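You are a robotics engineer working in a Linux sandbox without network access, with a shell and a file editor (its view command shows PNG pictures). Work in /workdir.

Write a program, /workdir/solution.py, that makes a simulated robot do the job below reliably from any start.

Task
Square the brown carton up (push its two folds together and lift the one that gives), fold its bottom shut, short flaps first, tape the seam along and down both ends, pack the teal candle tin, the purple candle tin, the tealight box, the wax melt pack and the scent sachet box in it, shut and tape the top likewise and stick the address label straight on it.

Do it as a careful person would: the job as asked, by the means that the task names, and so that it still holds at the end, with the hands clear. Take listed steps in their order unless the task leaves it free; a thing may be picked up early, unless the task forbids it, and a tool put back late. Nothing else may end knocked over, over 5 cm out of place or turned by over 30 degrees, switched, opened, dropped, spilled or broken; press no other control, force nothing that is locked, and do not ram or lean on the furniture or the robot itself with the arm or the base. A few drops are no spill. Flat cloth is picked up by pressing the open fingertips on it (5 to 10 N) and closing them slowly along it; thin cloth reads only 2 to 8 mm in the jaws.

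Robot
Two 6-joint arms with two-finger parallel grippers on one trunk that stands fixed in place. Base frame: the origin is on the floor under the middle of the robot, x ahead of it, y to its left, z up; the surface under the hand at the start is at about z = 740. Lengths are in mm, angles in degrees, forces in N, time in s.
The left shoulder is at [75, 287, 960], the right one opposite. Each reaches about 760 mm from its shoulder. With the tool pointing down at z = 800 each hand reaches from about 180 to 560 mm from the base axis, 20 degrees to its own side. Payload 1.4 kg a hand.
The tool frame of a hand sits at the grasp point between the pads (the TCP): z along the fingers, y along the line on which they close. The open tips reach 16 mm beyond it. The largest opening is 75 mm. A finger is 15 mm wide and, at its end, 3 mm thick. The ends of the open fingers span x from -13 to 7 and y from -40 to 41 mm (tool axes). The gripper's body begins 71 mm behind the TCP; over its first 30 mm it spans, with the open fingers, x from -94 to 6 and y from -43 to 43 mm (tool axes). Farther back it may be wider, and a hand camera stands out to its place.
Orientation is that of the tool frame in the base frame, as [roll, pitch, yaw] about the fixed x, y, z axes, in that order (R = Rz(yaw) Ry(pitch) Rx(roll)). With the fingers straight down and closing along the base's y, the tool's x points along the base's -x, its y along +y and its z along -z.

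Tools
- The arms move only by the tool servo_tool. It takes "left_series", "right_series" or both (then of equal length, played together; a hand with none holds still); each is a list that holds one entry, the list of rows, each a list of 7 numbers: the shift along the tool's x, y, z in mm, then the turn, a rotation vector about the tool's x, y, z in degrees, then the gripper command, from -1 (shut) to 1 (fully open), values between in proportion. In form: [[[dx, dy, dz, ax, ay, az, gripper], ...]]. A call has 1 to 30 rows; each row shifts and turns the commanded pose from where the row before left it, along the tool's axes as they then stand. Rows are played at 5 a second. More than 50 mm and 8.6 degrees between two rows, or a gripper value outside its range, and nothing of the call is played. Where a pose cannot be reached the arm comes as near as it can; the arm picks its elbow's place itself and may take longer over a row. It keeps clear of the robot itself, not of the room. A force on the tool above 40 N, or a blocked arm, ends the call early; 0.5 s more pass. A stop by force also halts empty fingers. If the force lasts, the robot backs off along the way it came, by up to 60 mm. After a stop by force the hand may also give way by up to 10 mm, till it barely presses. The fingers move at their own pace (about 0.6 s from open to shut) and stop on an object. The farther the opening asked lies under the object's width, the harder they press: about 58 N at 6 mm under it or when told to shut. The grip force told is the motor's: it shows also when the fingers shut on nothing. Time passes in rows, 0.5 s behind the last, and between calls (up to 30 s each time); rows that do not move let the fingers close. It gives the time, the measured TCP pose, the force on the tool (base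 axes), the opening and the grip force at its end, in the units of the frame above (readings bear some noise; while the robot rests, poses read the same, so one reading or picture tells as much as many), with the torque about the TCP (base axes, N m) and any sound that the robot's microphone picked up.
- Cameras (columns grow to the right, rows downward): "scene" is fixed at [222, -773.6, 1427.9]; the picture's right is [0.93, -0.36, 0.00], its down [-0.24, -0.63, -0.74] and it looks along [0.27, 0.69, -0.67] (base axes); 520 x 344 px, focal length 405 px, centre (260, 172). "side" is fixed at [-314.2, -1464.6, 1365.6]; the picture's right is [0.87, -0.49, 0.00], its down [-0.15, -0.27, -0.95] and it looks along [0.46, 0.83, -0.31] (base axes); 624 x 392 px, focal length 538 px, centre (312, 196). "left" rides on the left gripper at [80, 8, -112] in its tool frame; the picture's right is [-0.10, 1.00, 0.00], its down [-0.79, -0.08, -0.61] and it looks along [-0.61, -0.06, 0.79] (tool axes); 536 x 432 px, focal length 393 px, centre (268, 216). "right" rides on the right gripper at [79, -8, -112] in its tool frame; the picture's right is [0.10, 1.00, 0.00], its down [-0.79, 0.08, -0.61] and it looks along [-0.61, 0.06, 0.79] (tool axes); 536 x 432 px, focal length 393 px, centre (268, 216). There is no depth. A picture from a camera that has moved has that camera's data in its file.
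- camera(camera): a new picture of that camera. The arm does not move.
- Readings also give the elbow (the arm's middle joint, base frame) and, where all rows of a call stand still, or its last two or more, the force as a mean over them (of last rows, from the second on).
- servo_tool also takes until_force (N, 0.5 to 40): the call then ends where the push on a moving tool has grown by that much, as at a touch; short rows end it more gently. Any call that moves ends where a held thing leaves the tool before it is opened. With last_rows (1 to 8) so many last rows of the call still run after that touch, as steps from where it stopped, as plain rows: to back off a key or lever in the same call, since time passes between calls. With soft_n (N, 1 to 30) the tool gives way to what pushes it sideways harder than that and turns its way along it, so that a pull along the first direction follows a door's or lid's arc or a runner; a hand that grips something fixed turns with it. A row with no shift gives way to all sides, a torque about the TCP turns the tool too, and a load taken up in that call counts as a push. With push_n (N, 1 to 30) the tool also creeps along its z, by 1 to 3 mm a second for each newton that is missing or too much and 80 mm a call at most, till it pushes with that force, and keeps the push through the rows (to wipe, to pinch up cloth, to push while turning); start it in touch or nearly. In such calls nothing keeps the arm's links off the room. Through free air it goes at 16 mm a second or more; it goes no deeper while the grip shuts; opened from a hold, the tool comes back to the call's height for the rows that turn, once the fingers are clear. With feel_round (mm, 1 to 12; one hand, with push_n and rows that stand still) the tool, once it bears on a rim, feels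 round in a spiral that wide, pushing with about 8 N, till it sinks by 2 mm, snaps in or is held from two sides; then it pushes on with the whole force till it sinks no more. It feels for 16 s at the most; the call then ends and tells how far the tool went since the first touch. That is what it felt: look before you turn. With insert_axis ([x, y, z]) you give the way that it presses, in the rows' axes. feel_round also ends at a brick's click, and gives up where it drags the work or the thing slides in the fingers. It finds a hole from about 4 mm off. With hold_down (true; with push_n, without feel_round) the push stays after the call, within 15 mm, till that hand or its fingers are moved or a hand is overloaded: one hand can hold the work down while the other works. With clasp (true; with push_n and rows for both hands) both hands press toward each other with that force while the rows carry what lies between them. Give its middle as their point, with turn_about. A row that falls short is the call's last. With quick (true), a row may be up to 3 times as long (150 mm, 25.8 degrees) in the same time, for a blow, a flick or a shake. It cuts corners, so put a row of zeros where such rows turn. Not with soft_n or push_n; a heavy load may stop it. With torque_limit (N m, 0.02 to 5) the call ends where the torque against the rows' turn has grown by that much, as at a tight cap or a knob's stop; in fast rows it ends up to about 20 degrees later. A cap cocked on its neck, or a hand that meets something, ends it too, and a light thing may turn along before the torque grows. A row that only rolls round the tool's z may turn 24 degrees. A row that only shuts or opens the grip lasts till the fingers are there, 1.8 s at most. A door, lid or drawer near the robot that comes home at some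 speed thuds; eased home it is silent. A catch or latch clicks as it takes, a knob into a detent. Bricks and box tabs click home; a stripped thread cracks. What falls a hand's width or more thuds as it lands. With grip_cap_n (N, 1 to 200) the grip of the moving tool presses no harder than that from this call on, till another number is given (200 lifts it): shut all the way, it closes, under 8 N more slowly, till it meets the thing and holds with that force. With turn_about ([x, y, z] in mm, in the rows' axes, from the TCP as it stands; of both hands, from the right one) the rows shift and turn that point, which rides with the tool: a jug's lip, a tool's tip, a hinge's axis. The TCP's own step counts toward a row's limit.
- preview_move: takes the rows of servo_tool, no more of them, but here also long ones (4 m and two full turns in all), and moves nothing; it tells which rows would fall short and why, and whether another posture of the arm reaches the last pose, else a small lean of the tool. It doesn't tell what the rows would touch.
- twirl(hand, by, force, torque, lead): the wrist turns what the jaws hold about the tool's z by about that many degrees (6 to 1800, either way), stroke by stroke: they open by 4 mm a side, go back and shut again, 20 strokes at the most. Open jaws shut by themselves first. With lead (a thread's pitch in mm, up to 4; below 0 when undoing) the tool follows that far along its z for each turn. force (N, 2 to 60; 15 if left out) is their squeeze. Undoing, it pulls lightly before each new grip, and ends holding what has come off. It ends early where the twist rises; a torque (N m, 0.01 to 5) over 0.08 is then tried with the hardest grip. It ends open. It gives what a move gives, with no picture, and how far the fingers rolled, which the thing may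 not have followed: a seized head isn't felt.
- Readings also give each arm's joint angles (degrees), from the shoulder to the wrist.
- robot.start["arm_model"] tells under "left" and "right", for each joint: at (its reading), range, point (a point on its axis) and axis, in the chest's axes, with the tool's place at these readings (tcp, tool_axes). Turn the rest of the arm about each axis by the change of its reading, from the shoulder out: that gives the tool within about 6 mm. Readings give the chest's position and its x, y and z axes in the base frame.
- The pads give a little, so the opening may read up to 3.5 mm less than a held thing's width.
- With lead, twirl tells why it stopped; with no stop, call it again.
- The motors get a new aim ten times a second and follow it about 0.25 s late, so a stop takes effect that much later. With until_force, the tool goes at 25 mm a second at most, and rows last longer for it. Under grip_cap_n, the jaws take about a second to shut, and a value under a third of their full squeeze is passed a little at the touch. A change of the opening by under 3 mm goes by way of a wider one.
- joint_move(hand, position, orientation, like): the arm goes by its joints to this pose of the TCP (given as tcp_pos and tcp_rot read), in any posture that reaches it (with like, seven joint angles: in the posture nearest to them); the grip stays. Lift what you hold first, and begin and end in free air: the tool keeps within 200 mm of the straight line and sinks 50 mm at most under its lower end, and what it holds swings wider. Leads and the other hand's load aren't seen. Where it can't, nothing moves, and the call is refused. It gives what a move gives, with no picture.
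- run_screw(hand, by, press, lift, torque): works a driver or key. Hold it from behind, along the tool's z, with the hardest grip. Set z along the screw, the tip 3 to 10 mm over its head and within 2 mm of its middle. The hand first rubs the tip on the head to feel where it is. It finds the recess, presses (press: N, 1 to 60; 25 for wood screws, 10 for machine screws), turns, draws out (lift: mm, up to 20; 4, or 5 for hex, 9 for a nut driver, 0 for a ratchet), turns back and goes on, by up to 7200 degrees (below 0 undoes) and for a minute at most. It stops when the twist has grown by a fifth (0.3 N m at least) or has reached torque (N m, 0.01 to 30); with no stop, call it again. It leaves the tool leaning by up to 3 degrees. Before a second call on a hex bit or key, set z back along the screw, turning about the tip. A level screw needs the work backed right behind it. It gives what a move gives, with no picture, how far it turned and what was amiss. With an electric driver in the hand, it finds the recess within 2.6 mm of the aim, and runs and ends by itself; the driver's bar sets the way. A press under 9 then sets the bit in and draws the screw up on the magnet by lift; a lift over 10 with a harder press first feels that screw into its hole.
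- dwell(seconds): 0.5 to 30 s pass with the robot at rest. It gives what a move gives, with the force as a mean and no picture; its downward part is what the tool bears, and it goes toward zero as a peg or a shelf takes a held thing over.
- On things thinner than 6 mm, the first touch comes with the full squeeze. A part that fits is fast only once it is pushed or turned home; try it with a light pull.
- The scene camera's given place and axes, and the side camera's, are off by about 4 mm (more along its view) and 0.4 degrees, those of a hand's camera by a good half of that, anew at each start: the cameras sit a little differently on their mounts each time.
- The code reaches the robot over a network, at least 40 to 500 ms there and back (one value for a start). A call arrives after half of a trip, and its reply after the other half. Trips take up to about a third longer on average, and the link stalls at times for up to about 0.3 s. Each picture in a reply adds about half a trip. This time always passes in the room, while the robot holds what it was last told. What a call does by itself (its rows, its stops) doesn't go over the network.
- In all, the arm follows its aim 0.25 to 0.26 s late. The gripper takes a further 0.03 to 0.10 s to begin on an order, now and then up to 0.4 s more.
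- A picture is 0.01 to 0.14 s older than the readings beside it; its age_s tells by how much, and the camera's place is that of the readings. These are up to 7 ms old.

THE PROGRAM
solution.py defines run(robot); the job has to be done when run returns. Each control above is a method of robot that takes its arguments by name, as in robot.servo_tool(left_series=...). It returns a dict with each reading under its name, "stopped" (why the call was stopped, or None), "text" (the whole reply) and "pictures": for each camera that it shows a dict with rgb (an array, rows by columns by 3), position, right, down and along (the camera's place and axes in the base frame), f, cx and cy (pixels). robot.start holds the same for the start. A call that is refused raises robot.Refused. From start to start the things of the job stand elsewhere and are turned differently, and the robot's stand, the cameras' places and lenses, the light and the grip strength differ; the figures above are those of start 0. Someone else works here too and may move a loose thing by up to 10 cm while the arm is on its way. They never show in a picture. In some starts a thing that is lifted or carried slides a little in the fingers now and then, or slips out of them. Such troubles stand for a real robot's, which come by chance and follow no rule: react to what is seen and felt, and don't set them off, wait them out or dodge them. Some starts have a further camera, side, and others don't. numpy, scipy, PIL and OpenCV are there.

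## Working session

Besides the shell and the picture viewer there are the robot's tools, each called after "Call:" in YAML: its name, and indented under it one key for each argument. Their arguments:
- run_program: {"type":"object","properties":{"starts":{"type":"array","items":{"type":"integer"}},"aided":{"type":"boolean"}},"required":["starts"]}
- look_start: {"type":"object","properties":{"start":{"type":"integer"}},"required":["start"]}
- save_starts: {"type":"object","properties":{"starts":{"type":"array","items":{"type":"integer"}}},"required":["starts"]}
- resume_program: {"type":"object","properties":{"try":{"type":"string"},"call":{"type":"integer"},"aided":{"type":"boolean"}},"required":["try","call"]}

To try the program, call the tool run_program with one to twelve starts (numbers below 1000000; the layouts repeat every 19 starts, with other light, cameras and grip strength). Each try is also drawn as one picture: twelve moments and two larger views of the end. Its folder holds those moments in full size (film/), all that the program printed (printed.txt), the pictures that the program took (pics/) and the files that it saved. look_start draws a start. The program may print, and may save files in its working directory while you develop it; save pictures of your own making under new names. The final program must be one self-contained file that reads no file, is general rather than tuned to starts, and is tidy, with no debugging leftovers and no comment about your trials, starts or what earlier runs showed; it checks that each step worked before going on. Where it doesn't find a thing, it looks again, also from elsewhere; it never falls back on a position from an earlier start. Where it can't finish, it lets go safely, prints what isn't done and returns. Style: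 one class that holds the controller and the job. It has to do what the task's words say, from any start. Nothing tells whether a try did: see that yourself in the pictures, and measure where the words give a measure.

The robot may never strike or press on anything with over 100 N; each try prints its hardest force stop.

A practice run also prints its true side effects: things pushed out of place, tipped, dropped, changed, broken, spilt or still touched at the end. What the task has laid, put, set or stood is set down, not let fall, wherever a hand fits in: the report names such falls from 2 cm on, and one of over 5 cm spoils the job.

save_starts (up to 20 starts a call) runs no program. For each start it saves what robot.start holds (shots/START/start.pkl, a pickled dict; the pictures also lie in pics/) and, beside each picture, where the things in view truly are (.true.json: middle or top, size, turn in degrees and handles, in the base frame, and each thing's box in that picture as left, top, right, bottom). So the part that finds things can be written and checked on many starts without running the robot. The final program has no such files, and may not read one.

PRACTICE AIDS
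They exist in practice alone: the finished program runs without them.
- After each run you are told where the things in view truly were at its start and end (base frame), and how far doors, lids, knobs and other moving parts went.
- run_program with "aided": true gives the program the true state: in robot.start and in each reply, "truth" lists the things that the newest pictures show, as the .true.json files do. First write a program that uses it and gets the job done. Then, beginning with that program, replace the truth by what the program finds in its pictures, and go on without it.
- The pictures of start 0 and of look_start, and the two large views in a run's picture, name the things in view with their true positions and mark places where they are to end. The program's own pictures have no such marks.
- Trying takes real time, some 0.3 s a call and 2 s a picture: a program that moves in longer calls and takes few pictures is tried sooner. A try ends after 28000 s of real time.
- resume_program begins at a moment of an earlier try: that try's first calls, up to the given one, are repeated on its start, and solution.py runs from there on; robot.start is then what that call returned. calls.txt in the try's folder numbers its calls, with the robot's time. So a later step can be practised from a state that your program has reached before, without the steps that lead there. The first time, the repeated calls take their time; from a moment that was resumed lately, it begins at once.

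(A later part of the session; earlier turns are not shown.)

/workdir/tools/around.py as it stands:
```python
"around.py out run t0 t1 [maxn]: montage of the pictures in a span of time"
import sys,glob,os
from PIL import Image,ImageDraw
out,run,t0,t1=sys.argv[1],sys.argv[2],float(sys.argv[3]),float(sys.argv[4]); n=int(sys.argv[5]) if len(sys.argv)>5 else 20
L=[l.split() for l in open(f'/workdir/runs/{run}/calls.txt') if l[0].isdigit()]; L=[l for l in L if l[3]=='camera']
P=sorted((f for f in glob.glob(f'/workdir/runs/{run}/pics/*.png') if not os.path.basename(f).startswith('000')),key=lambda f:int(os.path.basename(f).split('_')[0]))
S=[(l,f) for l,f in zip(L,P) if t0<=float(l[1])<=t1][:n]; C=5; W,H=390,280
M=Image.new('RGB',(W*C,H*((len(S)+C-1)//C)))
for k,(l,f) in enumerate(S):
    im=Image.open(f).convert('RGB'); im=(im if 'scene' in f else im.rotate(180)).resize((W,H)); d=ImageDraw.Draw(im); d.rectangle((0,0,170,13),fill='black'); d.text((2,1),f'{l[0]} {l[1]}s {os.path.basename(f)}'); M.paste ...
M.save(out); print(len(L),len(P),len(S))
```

View /workdir/view/a.png

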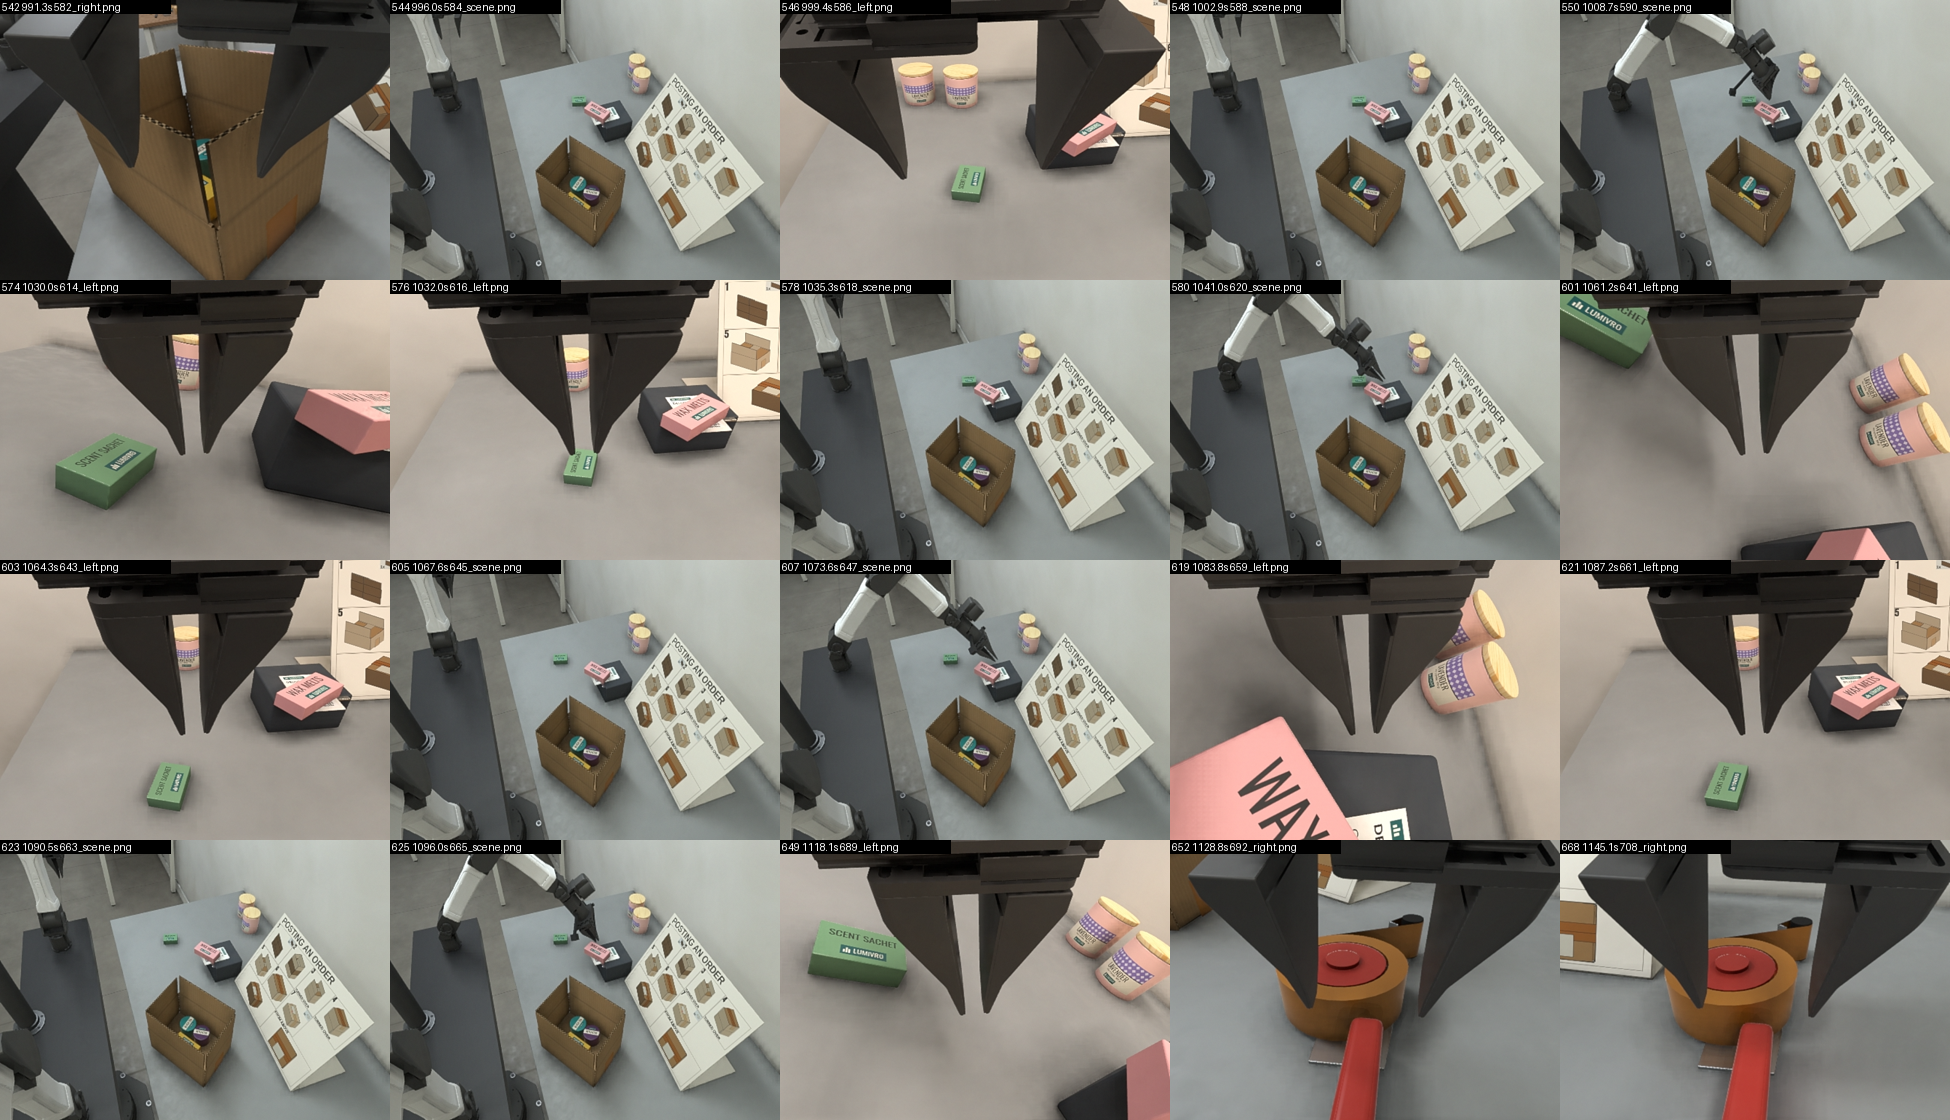

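View /workdir/view/b.png

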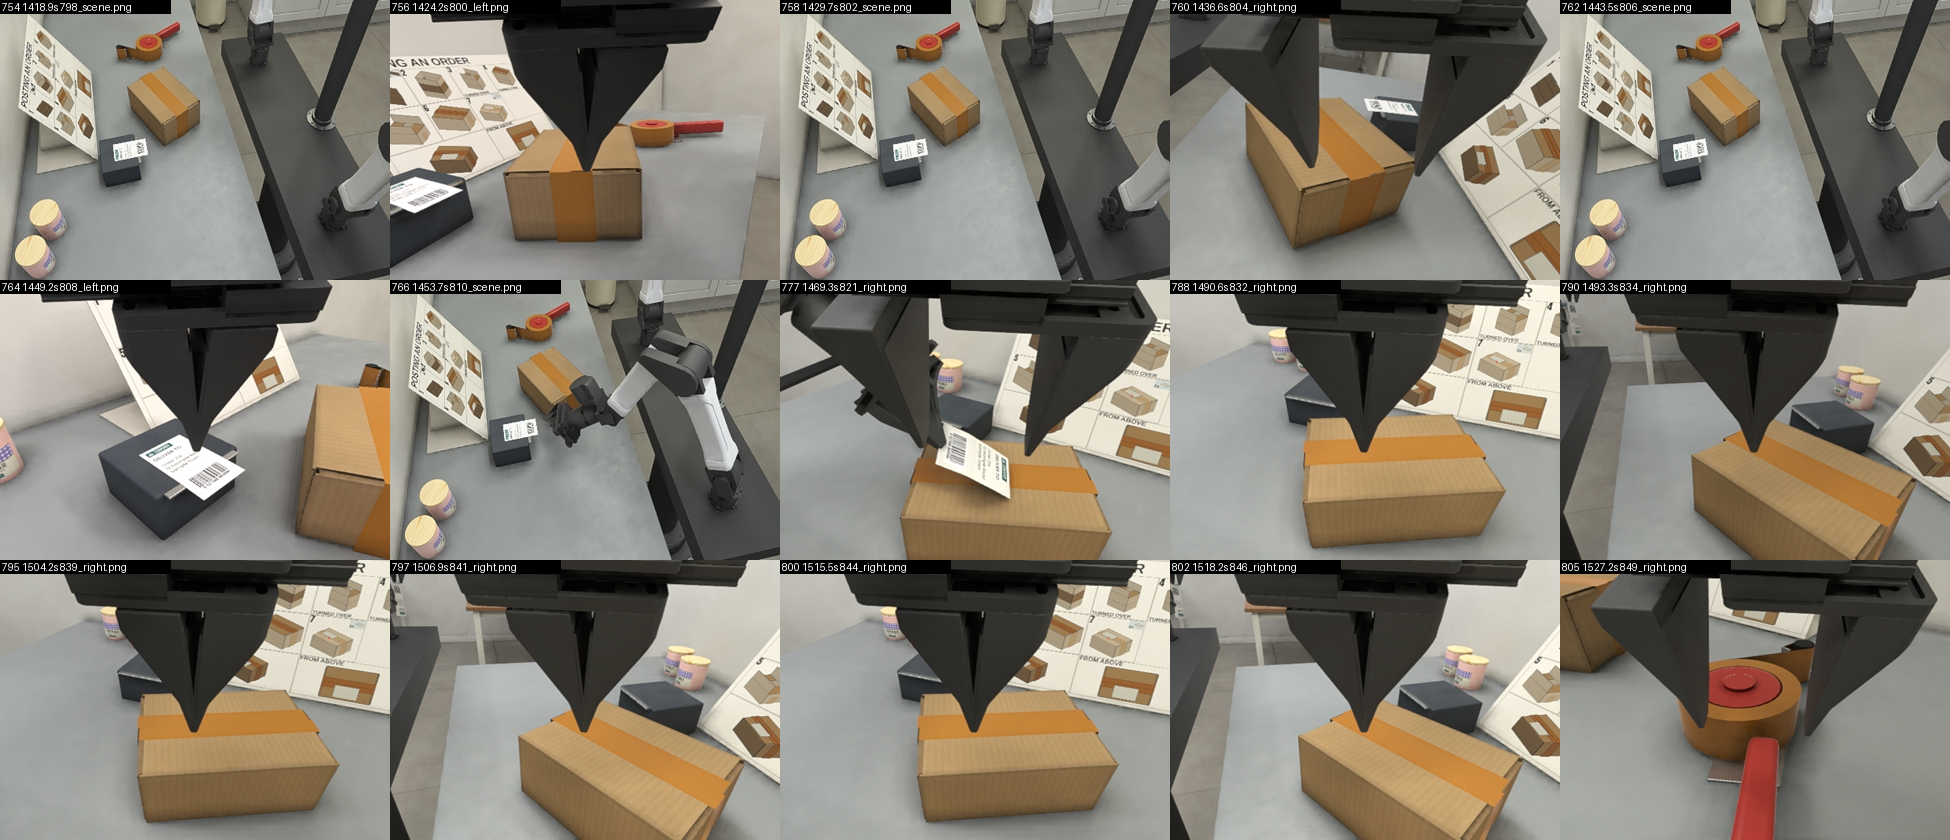

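View /workdir/view/c.png

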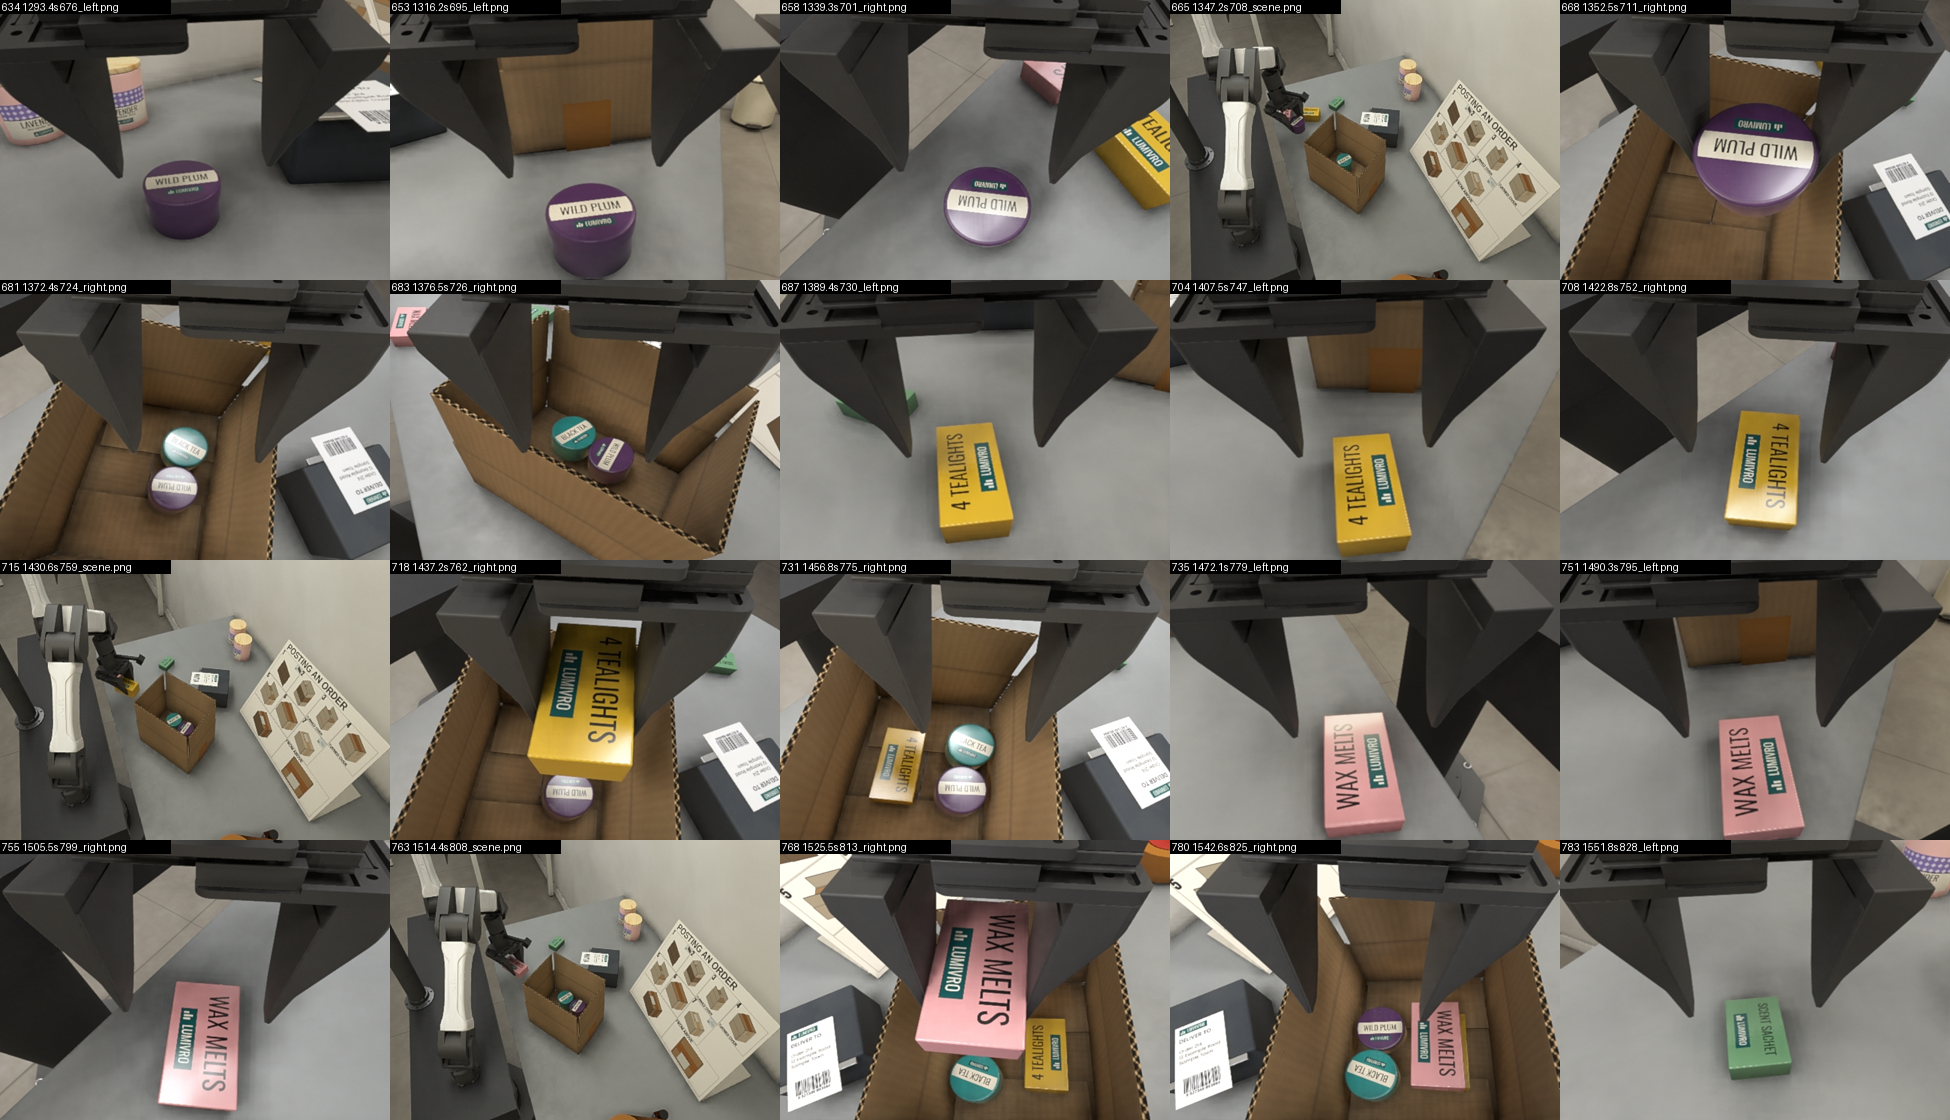

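```bash
cd /workdir; python3 tools/around.py view/a.png 116_start1000 915 995 10; python3 tools/around.py view/c.png 116_start1008 1570 1919 25; sed -n '775,790p' runs/116_start1003/calls.txt; head -3 runs/116_start1003/calls.txt; grep -h -A14 " hangs" runs/115_start110/log.txt runs/115_start106/log.txt | cut -c1-170; sed -n '/def stowing/,/def packed/p' src/d_goods.py; sed -n '/def route/,/def travel/p' src/b_motion.py; sed -n '/def play/,/def move/p' src/b_motion.py
```

```text
102 102 10
139 139 19
775 1465.7 s servo_tool
776 1469.2 s servo_tool
777 1469.3 s camera
778 1470.2 s servo_tool
779 1471.1 s servo_tool
780 1473.3 s servo_tool
781 1474.9 s servo_tool
782 1477.0 s servo_tool
783 1478.4 s servo_tool
784 1481.0 s servo_tool
785 1482.7 s servo_tool
786 1489.0 s servo_tool
787 1490.5 s servo_tool
788 1490.6 s camera
789 1493.2 s servo_tool
790 1493.3 s camera
1 3.0 s servo_tool
2 6.3 s servo_tool
3 6.4 s camera
807 hangs [ 25.3  -2.4 -53.7   5.1  42.9  -0. ] 0.5 L(427 -162 918)(1 -2 -1) R(353 -239 1002)(1 0 0) A(435 -189 888)y-153t43 C(485 -177 792)y-60t90 c(-35 40 26)y79t0 c(20
811 plan lay_label 1.00 [30. 15.  0.] 0.0s
##### laid call 817 t 1698.4 wall ser:24/191/59s cam:4/0/3s cpu 1s
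819 label [ -3.3 -11.4  -4.5] [1. 1.] R(335 -219 980)(3 0 1) A(441 -198 845)y-154t0 C(484 -178 792)y-60t90 c(-35 39 26)y79t0 c(20 43 25)y-90t6 ftf=90 kbf=90 ktf=90 kw=91 
831 smoothed R(460 -195 867)(-0 -0 -1) A(441 -198 845)y-154t0 C(484 -178 792)y-60t90 c(-35 39 26)y79t0 c(20 43 25)y-90t6 fbf=90 ftf=90 ktf=90 kw=91 lbf=90 ltf=90 lw=89 rt
834 label [-0.5  0.3 -0.1] [1. 1.] R(332 -228 984)(2 -0 1) A(441 -198 845)y-154t0 C(484 -178 792)y-60t90 c(-35 39 26)y79t0 c(20 43 25)y-90t6 ftf=90 kbf=90 ktf=90 kw=91 lb
##### label call 834 t 1728.0 wall ser:15/87/18s cam:2/0/1s cpu 0s
834 plan handling 1.00 [-58.  -0.  16.] 0.1s
834 plan handling 1.00 [-59.  -0.  16.] 0.1s
836 spot tape gun (400 -596 33) moved (4 2 0) 1.00 0.58 err (-0 -1 0)
841 gun 21.8 R(364 -640 752)(-1 0 1) A(441 -198 845)y-154t0 C(484 -178 792)y-60t90 c(-35 39 26)y79t0 c(20 43 25)y-90t6 kbf=90 ktf=90 kw=91 rbf=90 rtf=90 rw=89 t(1 -22 25)
850 spot tape gun (457 -662 2) moved (1 -3 0) 1.00 0.56 err (1 -5 -0)
##### gun call 851 t 1753.6 wall ser:15/56/22s cam:2/0/1s cpu 0s
--
851 hangs [ -4.    6.    6.7  -7.   31.2 -11.4] 0.91 L(429 -121 918)(1 -2 -1) R(353 -205 1000)(-2 -1 -2) A(440 -145 895)y-155t37 C(498 -168 792)y-65t90 c(21 40 25)y84t6 f
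854 plan lay_label 1.00 [30. 15.  0.] 0.0s
##### laid call 861 t 1614.1 wall ser:23/179/53s cam:4/0/2s cpu 1s
863 label [ 1.8  5.3 -0.1] [1.  0.9] R(342 -191 979)(3 1 1) A(444 -150 845)y-155t0 C(498 -168 792)y-65t90 c(21 41 25)y84t6 fbf=90 ftf=90 kbf=90 ktf=90 kw=91 lbf=90 ltf=90
875 smoothed R(463 -137 864)(0 -0 -1) A(444 -150 845)y-155t0 C(498 -168 792)y-65t90 c(21 41 25)y84t6 fbf=90 ftf=90 kbf=90 ktf=90 kw=91 lbf=90 ltf=90 lw=89 rtf=92 rw=89 t(
878 label [ 0.5 -1.1 -0.4] [1. 1.] R(342 -188 980)(1 1 1) A(444 -150 845)y-155t0 C(498 -168 792)y-65t90 c(21 41 25)y84t6 fbf=90 ftf=90 kbf=90 ktf=90 kw=91 lbf=90 ltf=90 l
##### label call 878 t 1638.7 wall ser:15/79/19s cam:2/0/1s cpu 0s
878 plan handling 1.00 [-58.   0.  15.] 0.1s
878 plan handling 1.00 [-58.   0.  15.] 0.1s
880 spot tape gun (399 -598 35) moved (-2 5 1) 1.00 0.53 err (16 10 2)
885 gun 21.7 R(364 -644 754)(-1 1 2) A(444 -150 845)y-155t0 C(498 -168 792)y-65t90 c(21 41 25)y84t6 kbf=90 ktf=90 kw=91 rbf=90 rtf=92 rw=89 t(-6 -23 25)y1t0 w(-29 -26 55)
893 spot tape gun (419 -517 12) moved (-3 -1 1) 1.00 0.50 err (16 9 1)
##### gun call 894 t 1659.0 wall ser:14/57/18s cam:2/0/1s cpu 0s
    def stowing(self, name):
        """The right hand's way down into the carton with one of the goods.

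        The hand fits in only near the middle of the carton's length. It leans so that it keeps off walls and flaps.
        """
        along, across, height, yaw, roll = SLOTS[name]
        lifts = vec(200 - height, 150 - height, 90, 55, 25, 0)
        shares = np.interp(lifts, (55, lifts[0]), (0, 1))
        along, across, roll = vec(along, across, roll)[:, None] + np.outer(SWERVES.get(name, (0, 0, 0)), lifts > 0)
        rots = rz(self.places[CARTON][2]) @ rx(roll + shares * (12 - roll)) @ rz(yaw)
        bases = within(self.places[CARTON], along, across + shares * (18 - across),
                       height + lifts + self.size(name)[1] / 2 * sin(abs(roll)))
        return list(zip(*self.gripping(name, bases, rots, *GRIPS[name])))

    def centre_opening(self, along):
        """Corrects the open carton's place by those upper edges of its flaps that the right camera sees.

        If it sees neither short flap, the place is taken to be this much farther along.
        """
        view = self.look('right')
        brown, offs = coloured(view, 'brown'), np.arange(-23, 24)
        shifts = []
        for half, other, order, guess in ((HALF_LONG, HALF_WIDE, 1, along), (HALF_WIDE, HALF_LONG, -1, 0)):
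            edge = np.linspace(10 - other, other - 10, 33)[:, None]
            found = []
            for side in (-1, 1):
                inside = sample(view, brown, self.on_carton(*(side * half + offs, edge)[::order], FLAP - 2))
                steps = ndimage.uniform_filter1d(side * np.nan_to_num(inside[:, :-6] - inside[:, 6:]).sum(0), 5)
                if steps.max() > 7.5:
                    found.append(offs[3 + steps.argmax()])
            self.log('rims', found)
            shifts.append(np.mean(found or guess))
        self.note(CARTON, vec(*self.on_carton(*shifts, 0)[:2], self.places[CARTON][2]))

    def stow(self, name):
        """Takes one of the goods and sets it down in its slot in the carton. It is let go only if it gets there."""
        self.take('right', name, (), GRIPS[name])
        before = self.places[CARTON]
        agreed = self.spot(CARTON, [self.look('scene')])
        if not agreed:
            self.seek(CARTON)
        elif agreed < 0.92 and np.abs(self.places[CARTON] - before).max() < 18:
            self.note(CARTON, before)
        self.settle_over('right', self.stowing(name)[0], 10)
        for force, along in ((14, 0), (18, 9), (24, -18)):
            self.centre_opening(along)
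            path = self.stowing(name)
            self.settle('right', path[0])
            try:
                self.move('right', *path[1:5], step=20, until_force=force)
                self.log('low', self.lag('right'))
                if self.pose('right')[0][2] < path[-1][0][2] + (34 if force < 20 else 45):
                    self.put('right', name, path[-1])
            except Slipped:
                self.held['right'] = None
            height = min(self.pose('right')[0][2], path[0][0][2])
            self.move('right', *[pose for pose in path[::-1] if pose[0][2] > height - 15], step=20)
            if self.held['right'] is None:
                return
        raise Failed(f'the {name} does not go into the carton')

    def packed(self, name):
    def route(self, hand, start, goal):
        """Joint postures that lead from start to goal clear of everything."""
        def line(first, second):
            count = int(np.abs((second - first) * LEVER).sum() / 15) + 2
            return first + (second - first) * np.linspace(0, 1, count)[:, None]

        def free(first, second):
            path = line(first, second)
            needed = np.minimum.reduce([np.full(len(path), float(wanted))] + [
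                have - 2 + slope * np.abs((path - end) * LEVER).sum(-1) for end, have in ends])
            return (self.room(hand, path) >= needed).all()

        ends = [(end, self.room(hand, end)) for end in (start, goal)]
        for wanted, slope in ((30, 0.15), (15, 0.15), (6, 0.15), (6, 0.05), (0, 0.015)):
            if free(start, goal):
                return line(start, goal)
            trees = [[[start]], [[goal]]]
            for attempt in range(250):
                grown, other = trees[attempt % 2], trees[1 - attempt % 2]
                branch = grown[self.random.integers(len(grown))]
                pos, rot = forward(hand, branch[-1])[0]
                node = inverse(hand, (pos + self.random.normal((0, 0, 50), 50), rot))
                if slack(node) < 3 or attempt % 3 == 2:
                    node = branch[-1] + self.random.normal(0, (15, 12, 12, 25, 25, 30))
                if not free(branch[-1], node):
                    continue
                grown.append(branch + [node])
                for twig in sorted(other, key=lambda twig: np.abs((twig[-1] - node) * LEVER).sum())[:2]:
                    if free(node, twig[-1]):
                        nodes = (branch + [node] + twig[::-1])[::1 if attempt % 2 == 0 else -1]
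                        path = []
                        while len(nodes) > 1:
                            far = next(k for k in range(len(nodes) - 1, 0, -1)
                                       if k == 1 or free(nodes[0], nodes[k]))
                            path.append(line(nodes[0], nodes[far]))
                            nodes = nodes[far:]
                        return np.vstack(path)
        raise Failed(f'the {hand} hand finds no free way')

    def travel(self, hand, goal, step=40.0):
    def play(self, paths, step=40.0, rest=0, **options):
        """Moves the hands together through their lists of aims. Returns why they stopped short, or None."""
        dense = {hand: [self.command[hand]] for hand in paths}
        for goals in zip(*paths.values()):
            goals = [self.order(hand, goal) for hand, goal in zip(paths, goals)]
            gaps = np.array([apart(dense[hand][-1], goal) for hand, goal in zip(paths, goals)])
            count = max(1, int(np.ceil((gaps / (step, min(8.0, step / 3))).max())))
            for hand, goal in zip(paths, goals):
                start = dense[hand][-1]
                dense[hand] += [blend(start, goal, (k + 1) / count) for k in range(count)]
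        self.aim.update({hand: path[-1] for hand, path in paths.items()})
        rows = {}
        for hand, poses in dense.items():
            poses += poses[-1:] * rest
            rows[hand] = [[*(a[1].T @ (b[0] - a[0])).tolist(),
                           *Rotation.from_matrix(a[1].T @ b[1]).as_rotvec(degrees=True).tolist(),
                           float(2 * self.grip[hand] / OPEN - 1)] for a, b in zip(poses, poses[1:])]
        count = len(next(iter(rows.values())))
        for first in range(0, count, 30):
            self.state = self.robot.servo_tool(
                **{hand + '_series': [rows[hand][first:first + 30]] for hand in rows}, **options)
            short = self.shortfalls()
            played = min([30, count - first] + [row for row, _ in short.values()])
            self.command.update({hand: dense[hand][first + played] for hand in paths})
            for hand, (_, gaps) in short.items():
                target, reading = self.command[hand], self.reading(hand)
                shares = np.minimum(gaps / np.maximum(apart(target, reading), 0.1), 1)
                self.command[hand] = blend(target, reading, shares[0])[0], blend(target, reading, shares[1])[1]
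            if self.state['stopped']:
                self.command = {hand: self.reading(hand) for hand in HANDS}
            if self.state['stopped'] or short:
                halted = HANDS if self.state['stopped'] else paths
                self.aim.update({hand: self.pose(hand) for hand in halted})
                self.astray.update(halted)
            if any(self.held[hand] is not None and self.width(hand) < 5 for hand in paths):
                raise Slipped
            if self.state['stopped'] or short:
                return self.state['stopped'] or 'out of reach'
        return None

    def move(self, hand, *poses, **options):
```

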